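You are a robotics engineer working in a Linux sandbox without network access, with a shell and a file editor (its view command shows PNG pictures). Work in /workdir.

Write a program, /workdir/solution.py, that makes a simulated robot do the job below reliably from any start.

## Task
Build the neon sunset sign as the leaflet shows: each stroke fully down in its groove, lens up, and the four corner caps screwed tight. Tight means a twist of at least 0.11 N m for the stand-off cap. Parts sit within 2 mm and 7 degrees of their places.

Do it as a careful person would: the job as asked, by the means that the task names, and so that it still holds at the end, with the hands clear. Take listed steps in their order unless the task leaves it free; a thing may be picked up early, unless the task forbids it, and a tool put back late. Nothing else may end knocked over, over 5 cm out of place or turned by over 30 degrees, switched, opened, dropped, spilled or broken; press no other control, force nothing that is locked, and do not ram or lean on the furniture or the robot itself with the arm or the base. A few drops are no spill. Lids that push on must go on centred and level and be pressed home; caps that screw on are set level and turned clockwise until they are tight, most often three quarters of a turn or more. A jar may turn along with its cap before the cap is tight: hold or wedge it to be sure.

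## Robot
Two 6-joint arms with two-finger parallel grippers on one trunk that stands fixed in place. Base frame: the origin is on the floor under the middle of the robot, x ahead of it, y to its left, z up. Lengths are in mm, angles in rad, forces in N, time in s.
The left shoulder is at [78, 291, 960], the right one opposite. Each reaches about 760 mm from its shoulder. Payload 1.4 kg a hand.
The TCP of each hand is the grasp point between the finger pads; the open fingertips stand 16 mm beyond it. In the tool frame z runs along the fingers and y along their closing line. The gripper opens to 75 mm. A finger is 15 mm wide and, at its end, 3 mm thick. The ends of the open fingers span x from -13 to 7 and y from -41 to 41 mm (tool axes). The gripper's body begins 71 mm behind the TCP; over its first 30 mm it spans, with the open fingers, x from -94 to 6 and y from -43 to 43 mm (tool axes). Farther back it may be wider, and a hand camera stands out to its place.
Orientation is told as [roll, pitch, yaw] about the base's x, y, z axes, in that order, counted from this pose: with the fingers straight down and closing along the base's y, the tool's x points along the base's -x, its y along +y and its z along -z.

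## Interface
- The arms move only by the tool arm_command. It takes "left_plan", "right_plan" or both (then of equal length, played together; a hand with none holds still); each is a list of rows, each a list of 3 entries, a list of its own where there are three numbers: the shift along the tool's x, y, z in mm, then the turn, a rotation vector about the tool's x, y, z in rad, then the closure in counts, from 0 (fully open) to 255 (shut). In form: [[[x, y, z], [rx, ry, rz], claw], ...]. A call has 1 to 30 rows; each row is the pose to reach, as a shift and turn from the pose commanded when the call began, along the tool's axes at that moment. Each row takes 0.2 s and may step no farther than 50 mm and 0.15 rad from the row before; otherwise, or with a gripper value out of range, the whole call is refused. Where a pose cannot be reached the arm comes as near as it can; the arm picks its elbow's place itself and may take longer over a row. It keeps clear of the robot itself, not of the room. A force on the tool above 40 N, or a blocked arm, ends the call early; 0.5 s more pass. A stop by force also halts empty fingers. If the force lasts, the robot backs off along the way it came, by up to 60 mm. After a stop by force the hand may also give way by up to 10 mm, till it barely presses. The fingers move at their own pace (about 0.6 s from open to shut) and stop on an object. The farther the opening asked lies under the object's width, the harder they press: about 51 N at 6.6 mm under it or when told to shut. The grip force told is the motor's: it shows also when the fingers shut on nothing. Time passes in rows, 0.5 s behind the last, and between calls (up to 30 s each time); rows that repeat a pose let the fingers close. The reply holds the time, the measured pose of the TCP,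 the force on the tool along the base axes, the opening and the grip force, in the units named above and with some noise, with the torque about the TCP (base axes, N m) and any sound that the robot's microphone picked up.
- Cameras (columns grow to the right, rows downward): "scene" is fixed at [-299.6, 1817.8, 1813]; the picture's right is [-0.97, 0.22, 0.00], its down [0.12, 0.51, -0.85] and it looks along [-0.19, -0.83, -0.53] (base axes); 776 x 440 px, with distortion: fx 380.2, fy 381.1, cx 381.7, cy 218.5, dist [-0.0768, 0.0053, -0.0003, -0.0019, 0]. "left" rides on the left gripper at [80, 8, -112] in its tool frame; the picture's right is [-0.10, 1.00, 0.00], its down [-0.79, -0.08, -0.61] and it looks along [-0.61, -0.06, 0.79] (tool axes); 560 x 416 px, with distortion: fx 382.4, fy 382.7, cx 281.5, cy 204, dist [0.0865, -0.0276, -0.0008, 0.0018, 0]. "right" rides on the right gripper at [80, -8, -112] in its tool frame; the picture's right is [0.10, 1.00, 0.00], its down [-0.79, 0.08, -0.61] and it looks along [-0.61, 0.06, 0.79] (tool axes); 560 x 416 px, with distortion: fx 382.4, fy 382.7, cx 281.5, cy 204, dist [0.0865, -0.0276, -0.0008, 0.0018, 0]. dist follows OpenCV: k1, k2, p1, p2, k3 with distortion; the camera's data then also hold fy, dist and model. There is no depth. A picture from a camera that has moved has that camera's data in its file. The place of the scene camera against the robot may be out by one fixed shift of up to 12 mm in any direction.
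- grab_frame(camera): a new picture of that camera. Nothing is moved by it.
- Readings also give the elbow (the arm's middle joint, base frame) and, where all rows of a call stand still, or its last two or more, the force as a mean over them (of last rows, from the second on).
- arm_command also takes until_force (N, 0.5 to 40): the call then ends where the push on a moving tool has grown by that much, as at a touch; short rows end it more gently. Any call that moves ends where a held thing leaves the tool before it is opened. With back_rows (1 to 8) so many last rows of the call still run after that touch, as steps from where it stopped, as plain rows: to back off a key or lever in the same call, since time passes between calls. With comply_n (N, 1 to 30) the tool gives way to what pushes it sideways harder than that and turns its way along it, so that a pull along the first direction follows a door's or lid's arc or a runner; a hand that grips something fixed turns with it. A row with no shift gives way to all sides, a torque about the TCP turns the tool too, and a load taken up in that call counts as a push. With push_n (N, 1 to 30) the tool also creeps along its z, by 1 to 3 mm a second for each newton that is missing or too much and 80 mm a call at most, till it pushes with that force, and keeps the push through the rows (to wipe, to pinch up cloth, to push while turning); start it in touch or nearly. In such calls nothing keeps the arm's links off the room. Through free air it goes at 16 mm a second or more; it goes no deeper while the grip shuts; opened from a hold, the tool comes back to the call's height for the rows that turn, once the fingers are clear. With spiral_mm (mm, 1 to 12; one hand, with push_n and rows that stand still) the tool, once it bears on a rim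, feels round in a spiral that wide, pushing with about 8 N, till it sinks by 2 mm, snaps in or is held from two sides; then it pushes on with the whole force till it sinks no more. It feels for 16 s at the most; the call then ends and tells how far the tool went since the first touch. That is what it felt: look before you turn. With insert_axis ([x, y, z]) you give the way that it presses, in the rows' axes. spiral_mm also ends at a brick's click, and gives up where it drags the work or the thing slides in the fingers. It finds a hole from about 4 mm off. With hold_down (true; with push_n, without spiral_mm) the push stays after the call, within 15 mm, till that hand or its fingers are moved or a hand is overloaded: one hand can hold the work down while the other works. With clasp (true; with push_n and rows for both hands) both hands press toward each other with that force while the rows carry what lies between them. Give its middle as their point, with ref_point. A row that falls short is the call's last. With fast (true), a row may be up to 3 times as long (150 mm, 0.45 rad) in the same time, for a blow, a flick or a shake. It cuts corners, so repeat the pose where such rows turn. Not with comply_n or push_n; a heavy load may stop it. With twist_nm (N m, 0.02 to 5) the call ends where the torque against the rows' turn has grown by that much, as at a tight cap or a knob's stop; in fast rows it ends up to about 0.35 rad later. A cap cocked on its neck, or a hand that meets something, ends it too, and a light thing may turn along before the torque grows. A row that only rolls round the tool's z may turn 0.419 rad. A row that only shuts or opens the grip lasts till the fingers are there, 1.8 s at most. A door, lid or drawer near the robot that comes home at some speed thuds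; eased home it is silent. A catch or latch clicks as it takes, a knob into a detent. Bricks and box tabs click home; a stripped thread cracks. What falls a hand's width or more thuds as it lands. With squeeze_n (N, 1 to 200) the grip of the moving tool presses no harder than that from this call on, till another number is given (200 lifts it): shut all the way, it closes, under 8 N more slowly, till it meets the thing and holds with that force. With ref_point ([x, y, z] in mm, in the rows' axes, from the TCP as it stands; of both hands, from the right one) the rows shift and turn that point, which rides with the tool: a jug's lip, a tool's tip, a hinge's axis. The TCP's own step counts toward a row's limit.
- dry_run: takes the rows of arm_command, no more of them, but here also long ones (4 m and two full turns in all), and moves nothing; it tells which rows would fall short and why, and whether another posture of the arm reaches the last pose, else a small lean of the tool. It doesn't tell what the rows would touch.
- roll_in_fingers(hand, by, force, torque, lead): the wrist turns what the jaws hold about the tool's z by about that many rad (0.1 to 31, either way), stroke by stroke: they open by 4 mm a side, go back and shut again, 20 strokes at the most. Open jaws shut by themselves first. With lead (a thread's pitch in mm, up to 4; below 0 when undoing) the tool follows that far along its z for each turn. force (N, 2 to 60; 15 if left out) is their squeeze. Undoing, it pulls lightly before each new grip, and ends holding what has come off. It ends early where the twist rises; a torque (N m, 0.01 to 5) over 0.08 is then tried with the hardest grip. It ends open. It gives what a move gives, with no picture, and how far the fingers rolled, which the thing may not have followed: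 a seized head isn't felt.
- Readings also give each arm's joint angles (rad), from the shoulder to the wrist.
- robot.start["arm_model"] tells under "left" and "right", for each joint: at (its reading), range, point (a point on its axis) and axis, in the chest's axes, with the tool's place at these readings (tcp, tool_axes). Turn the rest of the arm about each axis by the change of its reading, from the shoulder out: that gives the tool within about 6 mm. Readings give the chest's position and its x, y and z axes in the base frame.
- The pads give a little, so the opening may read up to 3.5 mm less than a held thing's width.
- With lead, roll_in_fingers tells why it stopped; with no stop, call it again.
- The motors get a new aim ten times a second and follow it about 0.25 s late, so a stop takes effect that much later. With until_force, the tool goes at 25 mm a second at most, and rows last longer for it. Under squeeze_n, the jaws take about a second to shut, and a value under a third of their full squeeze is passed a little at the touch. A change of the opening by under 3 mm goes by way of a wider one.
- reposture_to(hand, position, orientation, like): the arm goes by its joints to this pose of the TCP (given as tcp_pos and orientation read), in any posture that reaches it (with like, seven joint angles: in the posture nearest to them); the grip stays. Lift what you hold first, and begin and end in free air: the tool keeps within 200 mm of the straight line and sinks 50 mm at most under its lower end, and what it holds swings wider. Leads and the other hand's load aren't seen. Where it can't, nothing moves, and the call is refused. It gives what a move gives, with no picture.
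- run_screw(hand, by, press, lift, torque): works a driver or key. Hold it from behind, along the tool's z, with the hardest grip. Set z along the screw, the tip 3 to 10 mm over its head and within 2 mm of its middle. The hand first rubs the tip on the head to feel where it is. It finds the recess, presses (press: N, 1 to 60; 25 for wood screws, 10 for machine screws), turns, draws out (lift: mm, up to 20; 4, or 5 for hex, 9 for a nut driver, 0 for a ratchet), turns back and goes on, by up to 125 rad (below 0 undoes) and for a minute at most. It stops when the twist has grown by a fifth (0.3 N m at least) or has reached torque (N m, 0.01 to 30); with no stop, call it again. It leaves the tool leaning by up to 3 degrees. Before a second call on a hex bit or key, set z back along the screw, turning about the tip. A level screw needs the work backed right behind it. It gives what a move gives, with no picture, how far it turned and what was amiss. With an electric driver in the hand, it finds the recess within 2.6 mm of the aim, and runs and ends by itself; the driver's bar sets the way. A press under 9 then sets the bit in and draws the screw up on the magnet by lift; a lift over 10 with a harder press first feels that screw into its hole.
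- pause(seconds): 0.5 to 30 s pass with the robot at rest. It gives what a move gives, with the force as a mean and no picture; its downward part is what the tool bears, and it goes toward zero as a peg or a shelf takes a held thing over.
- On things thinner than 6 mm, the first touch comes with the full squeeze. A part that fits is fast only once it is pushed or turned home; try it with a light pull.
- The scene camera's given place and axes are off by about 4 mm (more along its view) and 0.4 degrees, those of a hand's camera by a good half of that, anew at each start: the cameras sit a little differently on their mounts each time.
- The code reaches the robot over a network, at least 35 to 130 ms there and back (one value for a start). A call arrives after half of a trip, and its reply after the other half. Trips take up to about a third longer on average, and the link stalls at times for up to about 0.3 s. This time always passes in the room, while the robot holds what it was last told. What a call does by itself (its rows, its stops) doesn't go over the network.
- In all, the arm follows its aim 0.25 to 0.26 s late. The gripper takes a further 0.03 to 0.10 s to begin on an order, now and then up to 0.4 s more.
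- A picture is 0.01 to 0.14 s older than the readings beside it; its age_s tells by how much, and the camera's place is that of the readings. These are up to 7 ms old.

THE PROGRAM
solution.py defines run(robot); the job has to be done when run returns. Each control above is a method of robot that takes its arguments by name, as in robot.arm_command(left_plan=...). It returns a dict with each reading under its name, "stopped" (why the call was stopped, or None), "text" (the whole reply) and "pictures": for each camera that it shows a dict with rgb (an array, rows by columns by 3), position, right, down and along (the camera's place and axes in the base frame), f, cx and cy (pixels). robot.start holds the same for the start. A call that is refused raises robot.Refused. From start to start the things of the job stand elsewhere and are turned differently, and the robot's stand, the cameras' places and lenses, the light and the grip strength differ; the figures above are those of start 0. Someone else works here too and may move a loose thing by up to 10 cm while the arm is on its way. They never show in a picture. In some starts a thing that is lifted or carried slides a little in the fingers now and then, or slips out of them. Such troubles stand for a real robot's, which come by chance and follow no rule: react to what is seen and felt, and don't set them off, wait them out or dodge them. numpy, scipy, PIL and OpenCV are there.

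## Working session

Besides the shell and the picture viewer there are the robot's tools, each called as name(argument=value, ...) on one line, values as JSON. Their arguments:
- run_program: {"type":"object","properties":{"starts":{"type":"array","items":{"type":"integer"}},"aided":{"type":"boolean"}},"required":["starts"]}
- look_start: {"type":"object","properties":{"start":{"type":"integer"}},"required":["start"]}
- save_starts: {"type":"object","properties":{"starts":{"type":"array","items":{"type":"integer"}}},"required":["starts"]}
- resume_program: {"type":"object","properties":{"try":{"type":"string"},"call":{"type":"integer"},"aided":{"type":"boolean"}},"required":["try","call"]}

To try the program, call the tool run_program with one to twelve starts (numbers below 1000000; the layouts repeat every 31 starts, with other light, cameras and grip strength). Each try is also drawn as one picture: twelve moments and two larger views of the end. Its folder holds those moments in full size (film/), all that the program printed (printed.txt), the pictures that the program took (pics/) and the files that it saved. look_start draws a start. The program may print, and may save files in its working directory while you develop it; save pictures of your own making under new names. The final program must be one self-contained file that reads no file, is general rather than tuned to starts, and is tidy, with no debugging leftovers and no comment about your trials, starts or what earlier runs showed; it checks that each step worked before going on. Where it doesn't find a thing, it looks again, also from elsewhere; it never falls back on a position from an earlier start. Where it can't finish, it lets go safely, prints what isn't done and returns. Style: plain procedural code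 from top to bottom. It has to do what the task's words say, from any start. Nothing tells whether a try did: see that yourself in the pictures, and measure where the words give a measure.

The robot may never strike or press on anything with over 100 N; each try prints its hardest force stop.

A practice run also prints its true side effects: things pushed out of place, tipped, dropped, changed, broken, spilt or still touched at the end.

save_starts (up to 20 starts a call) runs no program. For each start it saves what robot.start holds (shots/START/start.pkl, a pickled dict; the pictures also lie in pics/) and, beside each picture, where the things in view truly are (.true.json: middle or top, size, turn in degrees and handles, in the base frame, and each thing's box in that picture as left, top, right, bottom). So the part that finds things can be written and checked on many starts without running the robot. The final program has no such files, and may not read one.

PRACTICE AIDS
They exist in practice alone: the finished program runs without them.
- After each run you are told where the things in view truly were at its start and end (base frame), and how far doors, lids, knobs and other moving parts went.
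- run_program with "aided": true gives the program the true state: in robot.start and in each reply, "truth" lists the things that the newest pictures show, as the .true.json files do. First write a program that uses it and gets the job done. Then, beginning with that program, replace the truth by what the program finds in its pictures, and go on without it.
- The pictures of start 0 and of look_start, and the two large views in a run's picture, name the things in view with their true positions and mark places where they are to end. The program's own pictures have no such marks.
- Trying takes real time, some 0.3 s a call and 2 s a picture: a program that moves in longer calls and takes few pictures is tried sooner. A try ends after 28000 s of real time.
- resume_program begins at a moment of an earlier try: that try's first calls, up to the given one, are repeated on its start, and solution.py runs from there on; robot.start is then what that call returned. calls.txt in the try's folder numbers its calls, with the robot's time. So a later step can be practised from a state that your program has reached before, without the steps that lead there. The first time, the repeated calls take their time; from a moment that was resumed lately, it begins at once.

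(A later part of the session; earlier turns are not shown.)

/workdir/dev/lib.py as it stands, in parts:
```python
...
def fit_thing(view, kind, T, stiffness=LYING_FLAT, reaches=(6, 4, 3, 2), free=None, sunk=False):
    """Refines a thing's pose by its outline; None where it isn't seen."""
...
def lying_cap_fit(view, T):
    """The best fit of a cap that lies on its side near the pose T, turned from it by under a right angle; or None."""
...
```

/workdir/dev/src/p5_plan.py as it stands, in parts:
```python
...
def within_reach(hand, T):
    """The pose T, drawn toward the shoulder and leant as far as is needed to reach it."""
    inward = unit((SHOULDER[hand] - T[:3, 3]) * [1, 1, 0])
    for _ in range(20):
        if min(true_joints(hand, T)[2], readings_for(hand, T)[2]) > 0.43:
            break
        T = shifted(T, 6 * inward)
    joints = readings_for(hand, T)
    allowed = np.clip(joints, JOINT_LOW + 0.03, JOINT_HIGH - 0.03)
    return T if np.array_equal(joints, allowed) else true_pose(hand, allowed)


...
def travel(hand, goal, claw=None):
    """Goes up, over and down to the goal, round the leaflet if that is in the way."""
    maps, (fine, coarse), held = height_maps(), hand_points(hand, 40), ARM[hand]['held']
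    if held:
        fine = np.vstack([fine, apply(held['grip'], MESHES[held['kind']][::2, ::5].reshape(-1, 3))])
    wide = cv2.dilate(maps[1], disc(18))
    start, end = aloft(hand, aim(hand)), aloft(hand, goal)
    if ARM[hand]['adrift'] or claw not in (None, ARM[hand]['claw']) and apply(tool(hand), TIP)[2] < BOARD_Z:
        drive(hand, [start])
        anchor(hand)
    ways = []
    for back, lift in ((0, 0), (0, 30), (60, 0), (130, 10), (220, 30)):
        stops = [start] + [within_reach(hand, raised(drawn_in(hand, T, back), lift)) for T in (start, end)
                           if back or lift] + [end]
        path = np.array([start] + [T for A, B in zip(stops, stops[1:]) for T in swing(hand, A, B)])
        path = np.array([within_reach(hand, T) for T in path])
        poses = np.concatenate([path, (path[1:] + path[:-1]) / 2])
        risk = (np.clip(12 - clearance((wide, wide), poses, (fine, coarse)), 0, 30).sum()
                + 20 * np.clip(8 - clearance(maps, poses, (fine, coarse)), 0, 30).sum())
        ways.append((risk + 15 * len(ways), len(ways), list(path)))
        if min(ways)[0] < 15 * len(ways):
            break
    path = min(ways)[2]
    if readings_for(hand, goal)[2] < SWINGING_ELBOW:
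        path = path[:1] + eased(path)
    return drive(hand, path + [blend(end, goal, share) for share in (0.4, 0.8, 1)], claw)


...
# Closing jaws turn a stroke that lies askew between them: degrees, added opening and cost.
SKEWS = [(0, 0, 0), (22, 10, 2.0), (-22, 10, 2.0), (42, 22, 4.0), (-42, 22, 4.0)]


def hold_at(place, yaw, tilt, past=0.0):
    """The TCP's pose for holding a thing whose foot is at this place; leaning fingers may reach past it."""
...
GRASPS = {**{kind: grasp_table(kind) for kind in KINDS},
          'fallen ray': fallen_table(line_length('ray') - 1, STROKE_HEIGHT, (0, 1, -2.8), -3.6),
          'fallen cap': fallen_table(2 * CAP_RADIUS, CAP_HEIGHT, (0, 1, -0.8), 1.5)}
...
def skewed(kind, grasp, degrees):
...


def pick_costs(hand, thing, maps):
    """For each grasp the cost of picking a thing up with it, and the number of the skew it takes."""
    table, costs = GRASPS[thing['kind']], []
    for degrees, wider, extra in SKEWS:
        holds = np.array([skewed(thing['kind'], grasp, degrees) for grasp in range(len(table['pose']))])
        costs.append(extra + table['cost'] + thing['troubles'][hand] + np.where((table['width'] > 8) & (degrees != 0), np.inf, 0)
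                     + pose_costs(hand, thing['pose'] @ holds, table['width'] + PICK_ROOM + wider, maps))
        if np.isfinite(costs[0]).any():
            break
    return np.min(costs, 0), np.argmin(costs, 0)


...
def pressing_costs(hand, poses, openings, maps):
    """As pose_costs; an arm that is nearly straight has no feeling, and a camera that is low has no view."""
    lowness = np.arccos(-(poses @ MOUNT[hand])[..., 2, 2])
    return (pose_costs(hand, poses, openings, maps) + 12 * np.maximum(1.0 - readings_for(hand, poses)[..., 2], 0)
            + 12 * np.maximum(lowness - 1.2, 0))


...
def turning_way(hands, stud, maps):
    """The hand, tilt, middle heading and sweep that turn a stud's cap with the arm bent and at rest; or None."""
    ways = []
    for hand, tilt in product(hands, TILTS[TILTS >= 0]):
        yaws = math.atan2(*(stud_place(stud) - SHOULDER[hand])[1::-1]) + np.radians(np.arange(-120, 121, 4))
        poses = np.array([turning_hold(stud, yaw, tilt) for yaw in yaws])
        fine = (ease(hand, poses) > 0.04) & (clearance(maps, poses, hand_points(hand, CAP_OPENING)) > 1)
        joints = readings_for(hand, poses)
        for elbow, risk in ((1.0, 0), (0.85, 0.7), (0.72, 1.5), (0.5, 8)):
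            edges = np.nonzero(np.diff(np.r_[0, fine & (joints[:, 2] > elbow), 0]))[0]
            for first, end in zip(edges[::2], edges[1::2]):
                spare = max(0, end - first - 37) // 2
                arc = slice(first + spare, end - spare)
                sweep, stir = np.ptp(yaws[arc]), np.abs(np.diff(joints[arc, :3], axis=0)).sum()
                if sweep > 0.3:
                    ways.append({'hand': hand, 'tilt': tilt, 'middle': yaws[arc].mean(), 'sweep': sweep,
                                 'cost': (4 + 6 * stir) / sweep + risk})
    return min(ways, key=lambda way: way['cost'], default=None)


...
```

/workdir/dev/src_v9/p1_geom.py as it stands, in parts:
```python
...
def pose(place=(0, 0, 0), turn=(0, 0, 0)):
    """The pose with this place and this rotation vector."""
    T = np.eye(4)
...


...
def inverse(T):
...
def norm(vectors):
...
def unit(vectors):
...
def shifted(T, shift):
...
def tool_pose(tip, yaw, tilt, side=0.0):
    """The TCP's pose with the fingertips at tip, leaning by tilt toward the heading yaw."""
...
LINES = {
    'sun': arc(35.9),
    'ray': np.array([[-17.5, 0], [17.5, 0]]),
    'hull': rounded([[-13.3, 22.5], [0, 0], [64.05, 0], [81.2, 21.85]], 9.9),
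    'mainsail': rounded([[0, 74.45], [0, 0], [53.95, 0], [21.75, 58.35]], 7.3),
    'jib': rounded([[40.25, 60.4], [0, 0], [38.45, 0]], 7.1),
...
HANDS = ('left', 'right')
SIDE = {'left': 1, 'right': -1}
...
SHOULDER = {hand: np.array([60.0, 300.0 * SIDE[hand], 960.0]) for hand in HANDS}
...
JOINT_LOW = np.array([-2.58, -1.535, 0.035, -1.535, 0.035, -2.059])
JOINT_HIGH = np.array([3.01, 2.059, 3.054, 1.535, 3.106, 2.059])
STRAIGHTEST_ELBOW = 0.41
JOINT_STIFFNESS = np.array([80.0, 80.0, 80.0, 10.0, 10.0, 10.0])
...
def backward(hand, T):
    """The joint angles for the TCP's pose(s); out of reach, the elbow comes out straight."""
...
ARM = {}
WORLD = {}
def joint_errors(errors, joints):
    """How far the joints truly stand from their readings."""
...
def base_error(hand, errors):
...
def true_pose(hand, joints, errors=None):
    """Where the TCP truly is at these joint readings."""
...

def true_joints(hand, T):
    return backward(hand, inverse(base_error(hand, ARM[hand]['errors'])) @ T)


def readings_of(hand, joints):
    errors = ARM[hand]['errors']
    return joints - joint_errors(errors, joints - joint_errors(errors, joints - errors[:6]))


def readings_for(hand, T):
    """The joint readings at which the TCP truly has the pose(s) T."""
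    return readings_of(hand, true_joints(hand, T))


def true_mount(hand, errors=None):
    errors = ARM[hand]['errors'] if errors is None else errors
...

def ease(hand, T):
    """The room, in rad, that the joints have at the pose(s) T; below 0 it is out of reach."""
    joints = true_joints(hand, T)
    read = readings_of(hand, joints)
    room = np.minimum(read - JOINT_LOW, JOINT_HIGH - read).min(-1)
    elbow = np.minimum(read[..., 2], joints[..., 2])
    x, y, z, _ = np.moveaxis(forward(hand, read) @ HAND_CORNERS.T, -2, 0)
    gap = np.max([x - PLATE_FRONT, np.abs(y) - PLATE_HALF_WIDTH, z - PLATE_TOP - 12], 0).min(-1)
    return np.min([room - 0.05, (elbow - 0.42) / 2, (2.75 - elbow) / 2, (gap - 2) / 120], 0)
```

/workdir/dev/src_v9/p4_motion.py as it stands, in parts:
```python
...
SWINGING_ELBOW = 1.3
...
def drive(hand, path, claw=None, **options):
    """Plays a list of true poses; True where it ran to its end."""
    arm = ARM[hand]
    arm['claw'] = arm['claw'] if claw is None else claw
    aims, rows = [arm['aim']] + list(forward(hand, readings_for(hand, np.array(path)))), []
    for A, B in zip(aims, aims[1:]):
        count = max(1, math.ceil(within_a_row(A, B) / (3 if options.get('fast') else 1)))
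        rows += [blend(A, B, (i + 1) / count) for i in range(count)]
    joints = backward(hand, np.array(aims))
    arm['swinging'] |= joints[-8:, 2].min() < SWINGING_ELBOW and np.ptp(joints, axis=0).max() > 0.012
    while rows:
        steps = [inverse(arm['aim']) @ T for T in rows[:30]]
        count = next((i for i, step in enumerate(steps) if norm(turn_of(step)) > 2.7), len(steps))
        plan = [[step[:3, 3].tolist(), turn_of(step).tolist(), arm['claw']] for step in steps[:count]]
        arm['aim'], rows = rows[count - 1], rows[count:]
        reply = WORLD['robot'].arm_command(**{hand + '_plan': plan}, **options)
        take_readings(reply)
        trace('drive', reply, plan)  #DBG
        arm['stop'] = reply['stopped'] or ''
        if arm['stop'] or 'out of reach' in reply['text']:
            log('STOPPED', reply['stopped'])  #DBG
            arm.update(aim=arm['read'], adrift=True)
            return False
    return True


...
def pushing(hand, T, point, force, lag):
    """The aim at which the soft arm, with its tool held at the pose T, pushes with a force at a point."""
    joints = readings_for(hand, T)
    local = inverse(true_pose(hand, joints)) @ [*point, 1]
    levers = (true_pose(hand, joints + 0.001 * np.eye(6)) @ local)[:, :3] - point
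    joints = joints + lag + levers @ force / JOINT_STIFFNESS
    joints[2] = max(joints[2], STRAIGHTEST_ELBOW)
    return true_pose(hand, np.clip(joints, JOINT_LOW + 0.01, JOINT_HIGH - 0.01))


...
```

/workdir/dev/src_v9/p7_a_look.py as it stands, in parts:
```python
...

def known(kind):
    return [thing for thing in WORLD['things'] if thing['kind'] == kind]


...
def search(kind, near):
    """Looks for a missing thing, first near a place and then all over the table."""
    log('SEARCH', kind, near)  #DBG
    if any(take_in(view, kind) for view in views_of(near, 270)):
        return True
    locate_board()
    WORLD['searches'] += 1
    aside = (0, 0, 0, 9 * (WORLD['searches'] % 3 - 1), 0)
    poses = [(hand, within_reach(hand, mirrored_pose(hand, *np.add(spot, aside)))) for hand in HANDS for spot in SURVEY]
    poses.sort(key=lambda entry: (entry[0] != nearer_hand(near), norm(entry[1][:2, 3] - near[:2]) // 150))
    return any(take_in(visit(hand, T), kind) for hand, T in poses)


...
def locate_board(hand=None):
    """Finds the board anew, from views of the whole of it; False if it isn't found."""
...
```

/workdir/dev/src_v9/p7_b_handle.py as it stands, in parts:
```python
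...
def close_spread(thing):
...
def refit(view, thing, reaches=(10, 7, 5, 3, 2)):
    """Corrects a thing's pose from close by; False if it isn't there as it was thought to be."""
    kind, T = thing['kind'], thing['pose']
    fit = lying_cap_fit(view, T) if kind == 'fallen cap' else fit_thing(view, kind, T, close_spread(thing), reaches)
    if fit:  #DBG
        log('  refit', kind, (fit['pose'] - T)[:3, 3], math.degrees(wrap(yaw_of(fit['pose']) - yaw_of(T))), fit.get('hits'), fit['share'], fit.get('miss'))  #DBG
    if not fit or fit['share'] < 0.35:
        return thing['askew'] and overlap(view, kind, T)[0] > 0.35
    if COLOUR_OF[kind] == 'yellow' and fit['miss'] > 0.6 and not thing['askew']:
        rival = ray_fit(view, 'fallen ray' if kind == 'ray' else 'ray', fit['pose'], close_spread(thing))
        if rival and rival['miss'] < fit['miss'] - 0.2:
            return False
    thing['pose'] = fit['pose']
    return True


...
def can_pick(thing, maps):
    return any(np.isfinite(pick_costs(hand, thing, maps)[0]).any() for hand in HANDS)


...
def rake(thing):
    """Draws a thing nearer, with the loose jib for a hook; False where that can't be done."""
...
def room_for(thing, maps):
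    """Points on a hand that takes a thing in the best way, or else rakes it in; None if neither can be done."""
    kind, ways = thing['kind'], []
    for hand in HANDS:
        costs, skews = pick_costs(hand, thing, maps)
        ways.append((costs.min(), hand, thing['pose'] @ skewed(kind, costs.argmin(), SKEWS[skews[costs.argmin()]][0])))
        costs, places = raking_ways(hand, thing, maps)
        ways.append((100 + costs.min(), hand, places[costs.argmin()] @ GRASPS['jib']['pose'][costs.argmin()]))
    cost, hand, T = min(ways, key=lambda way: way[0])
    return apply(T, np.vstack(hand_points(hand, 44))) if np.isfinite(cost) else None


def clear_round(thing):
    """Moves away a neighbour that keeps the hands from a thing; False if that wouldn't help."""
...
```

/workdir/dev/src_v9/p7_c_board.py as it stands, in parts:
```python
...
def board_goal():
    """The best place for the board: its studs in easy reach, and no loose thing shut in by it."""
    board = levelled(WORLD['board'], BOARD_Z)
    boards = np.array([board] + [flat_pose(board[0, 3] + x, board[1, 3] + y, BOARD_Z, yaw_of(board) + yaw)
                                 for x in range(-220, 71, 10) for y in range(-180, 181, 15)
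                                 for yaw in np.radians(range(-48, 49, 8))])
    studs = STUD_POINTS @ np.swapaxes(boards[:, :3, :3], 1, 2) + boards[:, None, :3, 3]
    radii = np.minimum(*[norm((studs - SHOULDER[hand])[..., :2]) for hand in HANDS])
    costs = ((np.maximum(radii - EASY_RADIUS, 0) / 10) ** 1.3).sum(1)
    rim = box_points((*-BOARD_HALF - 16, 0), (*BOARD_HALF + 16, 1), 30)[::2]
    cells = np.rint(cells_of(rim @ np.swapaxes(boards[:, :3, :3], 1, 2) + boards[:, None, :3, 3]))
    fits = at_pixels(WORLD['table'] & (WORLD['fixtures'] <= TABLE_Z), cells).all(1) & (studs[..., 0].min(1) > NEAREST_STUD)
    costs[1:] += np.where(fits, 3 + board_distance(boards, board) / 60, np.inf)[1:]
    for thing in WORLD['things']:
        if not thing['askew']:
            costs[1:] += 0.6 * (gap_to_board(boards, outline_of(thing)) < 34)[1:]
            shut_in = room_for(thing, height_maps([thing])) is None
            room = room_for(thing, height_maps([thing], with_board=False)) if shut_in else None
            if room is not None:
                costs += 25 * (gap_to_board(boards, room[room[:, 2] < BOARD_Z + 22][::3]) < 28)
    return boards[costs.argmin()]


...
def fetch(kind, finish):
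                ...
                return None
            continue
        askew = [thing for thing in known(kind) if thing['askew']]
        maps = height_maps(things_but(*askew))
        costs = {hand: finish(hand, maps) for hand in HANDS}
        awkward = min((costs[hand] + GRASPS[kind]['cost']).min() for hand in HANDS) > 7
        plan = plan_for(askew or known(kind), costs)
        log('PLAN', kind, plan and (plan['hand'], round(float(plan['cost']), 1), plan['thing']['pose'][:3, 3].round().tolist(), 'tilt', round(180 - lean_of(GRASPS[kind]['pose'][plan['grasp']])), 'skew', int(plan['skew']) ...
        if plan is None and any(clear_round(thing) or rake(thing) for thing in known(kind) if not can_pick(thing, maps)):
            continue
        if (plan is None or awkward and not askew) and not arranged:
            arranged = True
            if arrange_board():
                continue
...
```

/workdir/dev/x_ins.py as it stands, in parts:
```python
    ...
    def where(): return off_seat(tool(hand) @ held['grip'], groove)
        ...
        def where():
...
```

```bash
cd /workdir/dev; python3 - <<'E'
import re
def sub(f,a,b,n=1):
    s=open('src/'+f).read(); assert s.count(a)>=1,(f,a); 
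    if n==1: assert s.count(a)==1,(f,a,s.count(a))
    open('src/'+f,'w').write(s.replace(a,b))
sub('p1_geom.py','''def ease(hand, T):
    """The room, in rad, that the joints have at the pose(s) T; below 0 it is out of reach."""
    joints = true_joints(hand, T)
    read = readings_of(hand, joints)
    room = np.minimum(read - JOINT_LOW, JOINT_HIGH - read).min(-1)
    elbow = np.minimum(read[..., 2], joints[..., 2])
''','''def frame_shift(hand):
    """The readings are about right with the hand at home, so all that the errors add there is a shift of the frame."""
    home = tool_pose((290, 300 * SIDE[hand], 970), 0, 0)
    return (true_pose(hand, backward(hand, home)) - home)[:3, 3]


def elbow_at(hand, T):
    """The elbow's bend at the pose(s) T, as it is read or as it is in the room, whichever is less."""
    return np.minimum(readings_for(hand, T)[..., 2], backward(hand, shifted(T, -frame_shift(hand)))[..., 2])


def in_reach(hand, T, elbow):
    """The pose T, drawn toward the shoulder until the elbow has this bend."""
    inward = unit((SHOULDER[hand] - T[:3, 3]) * [1, 1, 0])
    if elbow_at(hand, T) >= elbow:
        return T
    poses = np.array([shifted(T, distance * inward) for distance in range(1, 150, 2)])
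    return poses[np.argmax(elbow_at(hand, poses) >= elbow)]


def ease(hand, T):
    """The room, in rad, that the joints have at the pose(s) T; below 0 it is out of reach."""
    read, elbow = readings_for(hand, T), elbow_at(hand, T)
    room = np.minimum(read - JOINT_LOW, JOINT_HIGH - read).min(-1)
''')
sub('p1_geom.py','''def readings_of(hand, joints):
    errors = ARM[hand]['errors']
    return joints - joint_errors(errors, joints - joint_errors(errors, joints - errors[:6]))


def readings_for(hand, T):
    """The joint readings at which the TCP truly has the pose(s) T."""
    return readings_of(hand, true_joints(hand, T))
''','''def readings_for(hand, T):
    """The joint readings at which the TCP truly has the pose(s) T."""
    errors = ARM[hand]['errors']
    joints = backward(hand, inverse(base_error(hand, errors)) @ T)
    return joints - joint_errors(errors, joints - joint_errors(errors, joints - errors[:6]))
''')
sub('p1_geom.py','''def true_joints(hand, T):
    return backward(hand, inverse(base_error(hand, ARM[hand]['errors'])) @ T)


''','')
sub('p1_geom.py','STRAIGHTEST_ELBOW = 0.41','STRAIGHTEST_ELBOW = 0.42')
sub('p1_geom.py','(elbow - 0.42) / 2','(elbow - STRAIGHTEST_ELBOW) / 2')
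sub('p4_motion.py','''    joints[2] = max(joints[2], STRAIGHTEST_ELBOW)
    return true_pose(hand, np.clip(joints, JOINT_LOW + 0.01, JOINT_HIGH - 0.01))''','''    return in_reach(hand, true_pose(hand, np.clip(joints, JOINT_LOW + 0.01, JOINT_HIGH - 0.01)), STRAIGHTEST_ELBOW - 0.01)''')
sub('p4_motion.py','''    arm['swinging'] |= joints[-8:, 2].min() < SWINGING_ELBOW and np.ptp(joints, axis=0).max() > 0.012''','''    arm['swinging'] |= (elbow_at(hand, true_pose(hand, joints[-8:])).min() < SWINGING_ELBOW
                        and np.ptp(joints, axis=0).max() > 0.012)''')
sub('p5_plan.py','''    inward = unit((SHOULDER[hand] - T[:3, 3]) * [1, 1, 0])
    for _ in range(20):
        if min(true_joints(hand, T)[2], readings_for(hand, T)[2]) > 0.43:
            break
        T = shifted(T, 6 * inward)
    joints''','''    T = in_reach(hand, T, STRAIGHTEST_ELBOW + 0.01)
    joints''')
sub('p5_plan.py','''    if readings_for(hand, goal)[2] < SWINGING_ELBOW:''','''    if elbow_at(hand, np.array(path + [goal])).min() < SWINGING_ELBOW:''')
sub('p5_plan.py','''12 * np.maximum(1.0 - readings_for(hand, poses)[..., 2], 0)''','''12 * np.maximum(1.0 - elbow_at(hand, poses), 0)''')
sub('p5_plan.py','''        joints = readings_for(hand, poses)
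        for elbow, risk''','''        joints, bends = readings_for(hand, poses), elbow_at(hand, poses)
        for elbow, risk''')
sub('p5_plan.py','fine & (joints[:, 2] > elbow)','fine & (bends > elbow)')
sub('p5_plan.py','''SKEWS = [(0, 0, 0), (22, 10, 2.0), (-22, 10, 2.0), (42, 22, 4.0), (-42, 22, 4.0)]
''','''SKEWS = [(0, 0, 0), (22, 10, 2.0), (-22, 10, 2.0), (42, 22, 4.0), (-42, 22, 4.0)]
# The cost of doing that with fingers that lean far: they are likely to push the stroke away.
LAST_RESORT = 60.0
''')
sub('p5_plan.py','''    table, costs = GRASPS[thing['kind']], []
    for degrees, wider, extra in SKEWS:
        holds = np.array([skewed(thing['kind'], grasp, degrees) for grasp in range(len(table['pose']))])
        costs.append(extra + table['cost'] + thing['troubles'][hand] + np.where((table['width'] > 8) & (degrees != 0), np.inf, 0)
''','''    table, costs = GRASPS[thing['kind']], []
    risks = np.where(table['width'] > 8, np.inf, LAST_RESORT * (table['pose'][:, 2, 2] > -0.8))
    for degrees, wider, extra in SKEWS:
        holds = np.array([skewed(thing['kind'], grasp, degrees) for grasp in range(len(table['pose']))])
        costs.append(table['cost'] + thing['troubles'][hand] + (extra + risks if degrees else 0)
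''')
sub('p7_b_handle.py','''    return any(np.isfinite(pick_costs(hand, thing, maps)[0]).any() for hand in HANDS)''','''    return any(pick_costs(hand, thing, maps)[0].min() < LAST_RESORT for hand in HANDS)''')
sub('p7_b_handle.py','ways.append((100 + costs.min(), hand','ways.append((LAST_RESORT / 2 + costs.min(), hand')
sub('p7_b_handle.py','''    fit = lying_cap_fit(view, T) if kind == 'fallen cap' else fit_thing(view, kind, T, close_spread(thing), reaches)
''','''    fit = lying_cap_fit(view, T) if kind == 'fallen cap' else fit_thing(view, kind, T, close_spread(thing), reaches)
    if kind in LINES and not (fit and fit['share'] > 0.35):
        wide = fit_thing(view, kind, T, close_spread(thing), (22, 15, 10, 7, 5, 3, 2))
        fit = wide if wide and wide['share'] > 0.6 else fit
''')
sub('p7_c_board.py','''    radii = np.minimum(*[norm((studs - SHOULDER[hand])[..., :2]) for hand in HANDS])''','''    radii = np.minimum(*[norm((studs - SHOULDER[hand])[..., :2]) - min(frame_shift(hand)[0], 0) for hand in HANDS])''')
sub('p7_c_board.py','''        if plan is None and any(clear_round(thing) or rake(thing) for thing in known(kind) if not can_pick(thing, maps)):
            continue
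        if (plan is None or awkward and not askew) and not arranged:''','''        stuck = plan is None or plan['cost'] > LAST_RESORT
        if stuck and any(clear_round(thing) or rake(thing) for thing in known(kind) if not can_pick(thing, maps)):
            continue
        if (stuck or awkward and not askew) and not arranged:''')
sub('p7_a_look.py','''    locate_board()
    WORLD['searches'] += 1
''','''    WORLD['searches'] += 1
    if WORLD['searches'] > MOST_SEARCHES:
        return False
    locate_board()
''')
sub('p7_a_look.py','''def known(kind):''','''MOST_SEARCHES = 14


def known(kind):''')
E
grep -n "true_joints\|readings_of" src/*.py *.py | grep -v "^lib" | head; cat mk.sh; cat oracle.py; grep -n "def shifted" -A3 src/p1_geom.py
```

```text
full.py:338:def true_joints(hand, T):
full.py:342:def readings_of(hand, joints):
full.py:349:    return readings_of(hand, true_joints(hand, T))
full.py:359:    joints = true_joints(hand, T)
full.py:360:    read = readings_of(hand, joints)
full.py:1214:        if min(true_joints(hand, T)[2], readings_for(hand, T)[2]) > 0.43:
t24.py:9:        P=np.array([shifted(T,(60+r,0,0)) for r in rs]); q=true_joints('left',P); rd=readings_of('left',q)
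#!/bin/bash
# usage: mk.sh main.py  -> builds solution.py and dev/lib.py
cd /workdir/dev
cat src/p[1-7]_*.py src/dbg.py > lib.py
cat lib.py ${1:-src/p8_main.py} > ../solution.py
# whole-job dry run: kinematic robot, oracle vision; catches slips in the code and dead ends in the planning
import sys,time,os,types,math,pickle,numpy as np
src=open('/workdir/dev/lib.py').read()+open('/workdir/dev/src/p8_main.py').read()
def make(s,verbose):
    M=types.ModuleType('m'); exec(compile(src,'/workdir/dev/full.py','exec'),M.__dict__); g=M.__dict__
    import ld
    W,A=M.WORLD,M.ARM; out=[]
    def log(*a):
        line=' '.join(str(np.round(x,1).tolist() if isinstance(x,(np.ndarray,float,np.floating)) else x) for x in a)
        if verbose and not line.startswith(' '): print('[%.0f]'%W.get('time',0),line,flush=True)
        out.append(line)
    g['log']=log; g['trace']=lambda *a:W.setdefault('calls',0); g['keep_view']=lambda *a:None; g['dump']=lambda:None
    class Fake:
        class Refused(Exception): pass
        def __init__(r):
            r.start=pickle.load(open(f'/workdir/shots/{s}/start.pkl','rb')); r.r=dict(r.start); r.T={}; r.shut={h:0 for h in M.HANDS}
            for h in M.HANDS:
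                T=M.pose(r.r[h+'_tcp_pos']); T[:3,:3]=M.Rotation.from_euler('xyz',r.r[h+'_orientation']).as_matrix()@M.FINGERS_DOWN; r.T[h]=T
        def arm_command(r,**k):
            for h in M.HANDS:
                if h+'_plan' in k:
                    p=k[h+'_plan']; prev=np.eye(4); f=3 if k.get('fast') else 1
                    for row in p:
                        T=M.pose(row[0],row[1]); d=M.inverse(prev)@T; assert M.norm(d[:3,3])<=50*f and M.norm(M.turn_of(d))<=.15*f; prev=T
                    r.T[h]=r.T[h]@T; r.r[h+'_tcp_pos']=r.T[h][:3,3].tolist(); r.r[h+'_orientation']=M.Rotation.from_matrix(r.T[h][:3,:3]@M.FINGERS_DOWN).as_euler('xyz').tolist()
                    r.r[h+'_width']=max(75*(1-p[-1][2]/255),r.shut[h])
            r.r['t']+=.2*len(p)+.6; r.r['text']=''; r.r['stopped']=None; return r.r
        def pause(r,seconds): r.r['t']+=seconds+.55; return r.r
        def grab_frame(r,camera): r.r['t']+=.3; return {'pictures':{camera:r.start['pictures'][camera]}}
    R=Fake()
    def survey():
        L=pickle.load(open('/workdir/dev/layouts.pkl','rb'))[s]
        W.update(board=M.levelled(L['board'],770),fixtures=np.maximum(M.PLATE,np.where(M.MAP_POINTS[...,0]<200,740,L['fixtures'])).astype(np.float32),table=L['table'],unseen=L['unseen'])
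        n={}
        for k,T in L['things']:
            n[k]=n.get(k,0)+1
            if n[k]<=M.KIT[k]: W['things'].append(M.new_thing(k,T))
        for h in M.HANDS: A[h]['errors']=L['errors'][h]; A[h]['sights']=[0]*9
        log('N',len(W['things'])); return True
    g['survey']=survey; g['refit']=lambda *a,**k:True; g['see_board']=lambda *a,**k:True; g['locate_board']=lambda *a,**k:True
    g['see_grip']=lambda view,*a:True; g['see_stud']=lambda *a:None
    g['seat_offset']=lambda *a:0.5; g['overlap']=lambda *a:(1,1); g['cap_height']=lambda *a:0.0
    def wrapf(name,before=None,after=None):
        f=g[name]
        def w(*a,**k):
            if before: before(*a,**k)
            x=f(*a,**k); return after(x,*a,**k) if after else x
        g[name]=w
    def shut(h,w): R.shut[h]=w
    wrapf('pick',lambda p:shut(p['hand'],M.GRASPS[p['thing']['kind']]['width'][p['grasp']]-1))
    wrapf('let_go',None,lambda x,h,room:shut(h,0))
    wrapf('pull_board',lambda goal:[shut(h,5) for h in M.HANDS],lambda x,goal:([shut(h,0) for h in M.HANDS],x and W.update(board=goal),x)[2])
    wrapf('press_in',None,lambda x,*a:True); wrapf('press_on',None,lambda x,*a:True)
    wrapf('tighten',lambda stud,way:shut(way['hand'],22),lambda x,stud,way:(shut(way['hand'],0),(True,25.))[1])
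    g['see_cap']=lambda *a:True
    def search(kind,near):
        log('SEARCH',kind,near)
        if W.get('raked') is not None and W['raked']['kind']==kind: W['things'].append(W.pop('raked')); return True
        return False
    g['search']=search
    wrapf('rake',lambda t:W.update(raked=t))
    return M,R,out
if __name__=='__main__':
    open('/workdir/dev/full.py','w').write(src)
    for s in [int(a) for a in sys.argv[1:] if a!='-v']:
        t0=time.time(); M,R,out=make(s,'-v' in sys.argv); M.print=lambda *a:out.append('END '+str(a)); M.run(R)
        c=lambda k:sum(l.startswith(k) for l in out)
        print(s,out[0],'picks',c('closed'),'down',c('DOWN'),'away',c('AWAY'),'pull',c('PULL'),'rake',c('RAKE'),[l for l in out if l.startswith('FAILED')],'tilts',[int(l.split("'tilt', ")[1].split(',')[0]) for l in out if l.startswith('PLAN') and 'tilt' in l and l.endswith("'')")],[l[8:] for l in out if l.startswith('ARRANGE')],'sim %.0f cpu %.0f'%(R.r['t'],time.time()-t0),flush=True)
68:def shifted(T, shift):
69-    return pose(shift) @ T
70-
71-
```

```bash
cd /workdir/dev; ./mk.sh; (python3 oracle.py 12 26 6 | cut -c1-330) & (python3 oracle.py 1 2 10 | cut -c1-330); wait
```

```text
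1 N 20 picks 26 down 6 away 3 pull 1 rake 0 [] tilts [0, 8, 16, 15, 22, 29, 24, 22, 0, 0, 8, 0, 0, 8, 8, 35, 8, 15, 24, 0] ['[478.0, 54.7] -92.5 [388.0, 69.7] -92.5', '[388.0, 69.7] -92.5 [388.0, 69.7] -92.5'] sim 1593 cpu 23
2 N 20 picks 23 down 3 away 3 pull 1 rake 0 [] tilts [8, 0, 22, 29, 15, 35, 22, 29, 15, 0, 8, 29, 8, 0, 22, 8, 8, 15, 22, 0] ['[461.9, -12.1] -93.4 [391.9, 2.9] -93.4', '[391.9, 2.9] -93.4 [391.9, 2.9] -93.4'] sim 1485 cpu 16
10 N 20 picks 24 down 4 away 3 pull 1 rake 0 [] tilts [8, 0, 8, 22, 15, 22, 22, 22, 0, 8, 0, 35, 0, 0, 8, 29, 15, 8, 29, 8] ['[496.5, -21.6] -85.4 [416.5, -21.6] -85.4', '[416.5, -21.6] -85.4 [416.5, -21.6] -85.4'] sim 1532 cpu 18
12 N 20 picks 32 down 12 away 6 pull 1 rake 1 [] tilts [8, 0, 8, 22, 22, 50, 29, 15, 29, 22, 8, 0, 15, 29, 8, 22, 29, 22, 29, 35, 0] ['[603.6, -56.7] -91.1 [483.6, 63.3] -91.1', '[483.6, 63.3] -91.1 [483.6, 63.3] -91.1', '[483.6, 63.3] -91.1 [483.6, 63.3] -91.1'] sim 1942 cpu 33
26 N 20 picks 36 down 16 away 11 pull 2 rake 2 [] tilts [46, 8, 8, 15, 15, 29, 46, 35, 0, 22, 41, 8, 0, 29, 8, 15, 29, 15, 15, 15, 0, 22] ['[545.1, 35.0] -91.2 [435.1, -85.0] -91.2', '[435.1, -85.0] -91.2 [435.1, 5.0] -91.2'] sim 1876 cpu 38
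6 N 20 picks 28 down 8 away 5 pull 1 rake 0 [] tilts [8, 8, 15, 15, 22, 8, 8, 22, 0, 0, 15, 8, 0, 15, 8, 0, 15, 8, 0, 0] ['[512.7, -113.7] -89.1 [412.7, -83.7] -81.1', '[412.7, -83.7] -81.1 [412.7, -83.7] -81.1'] sim 1601 cpu 22
```

```bash
cd /workdir/dev; grep -c "elbow_at\|LAST_RESORT\|MOST_SEARCHES" ../solution.py; ./mk.sh; python3 -m py_compile ../solution.py && echo ok; rm -rf src_v10; cp -r src src_v10; nohup sh -c 'python3 oracle.py 0 3 4 5 7 8 9 11 13 14 15 16 17 18 19 20 21 22 23 24 25 27 28 29 30 | cut -c1-90' > /tmp/oracle_all.txt 2>&1 &
sleep 240; cat /tmp/oracle_all.txt
```

```text
15
ok
```

```bash
cd /workdir/dev; pgrep -af oracle | head; cat /tmp/oracle_all.txt
```

```text
9712 sh -c python3 oracle.py 0 3 4 5 7 8 9 11 13 14 15 16 17 18 19 20 21 22 23 24 25 27 28 29 30 | cut -c1-90
```

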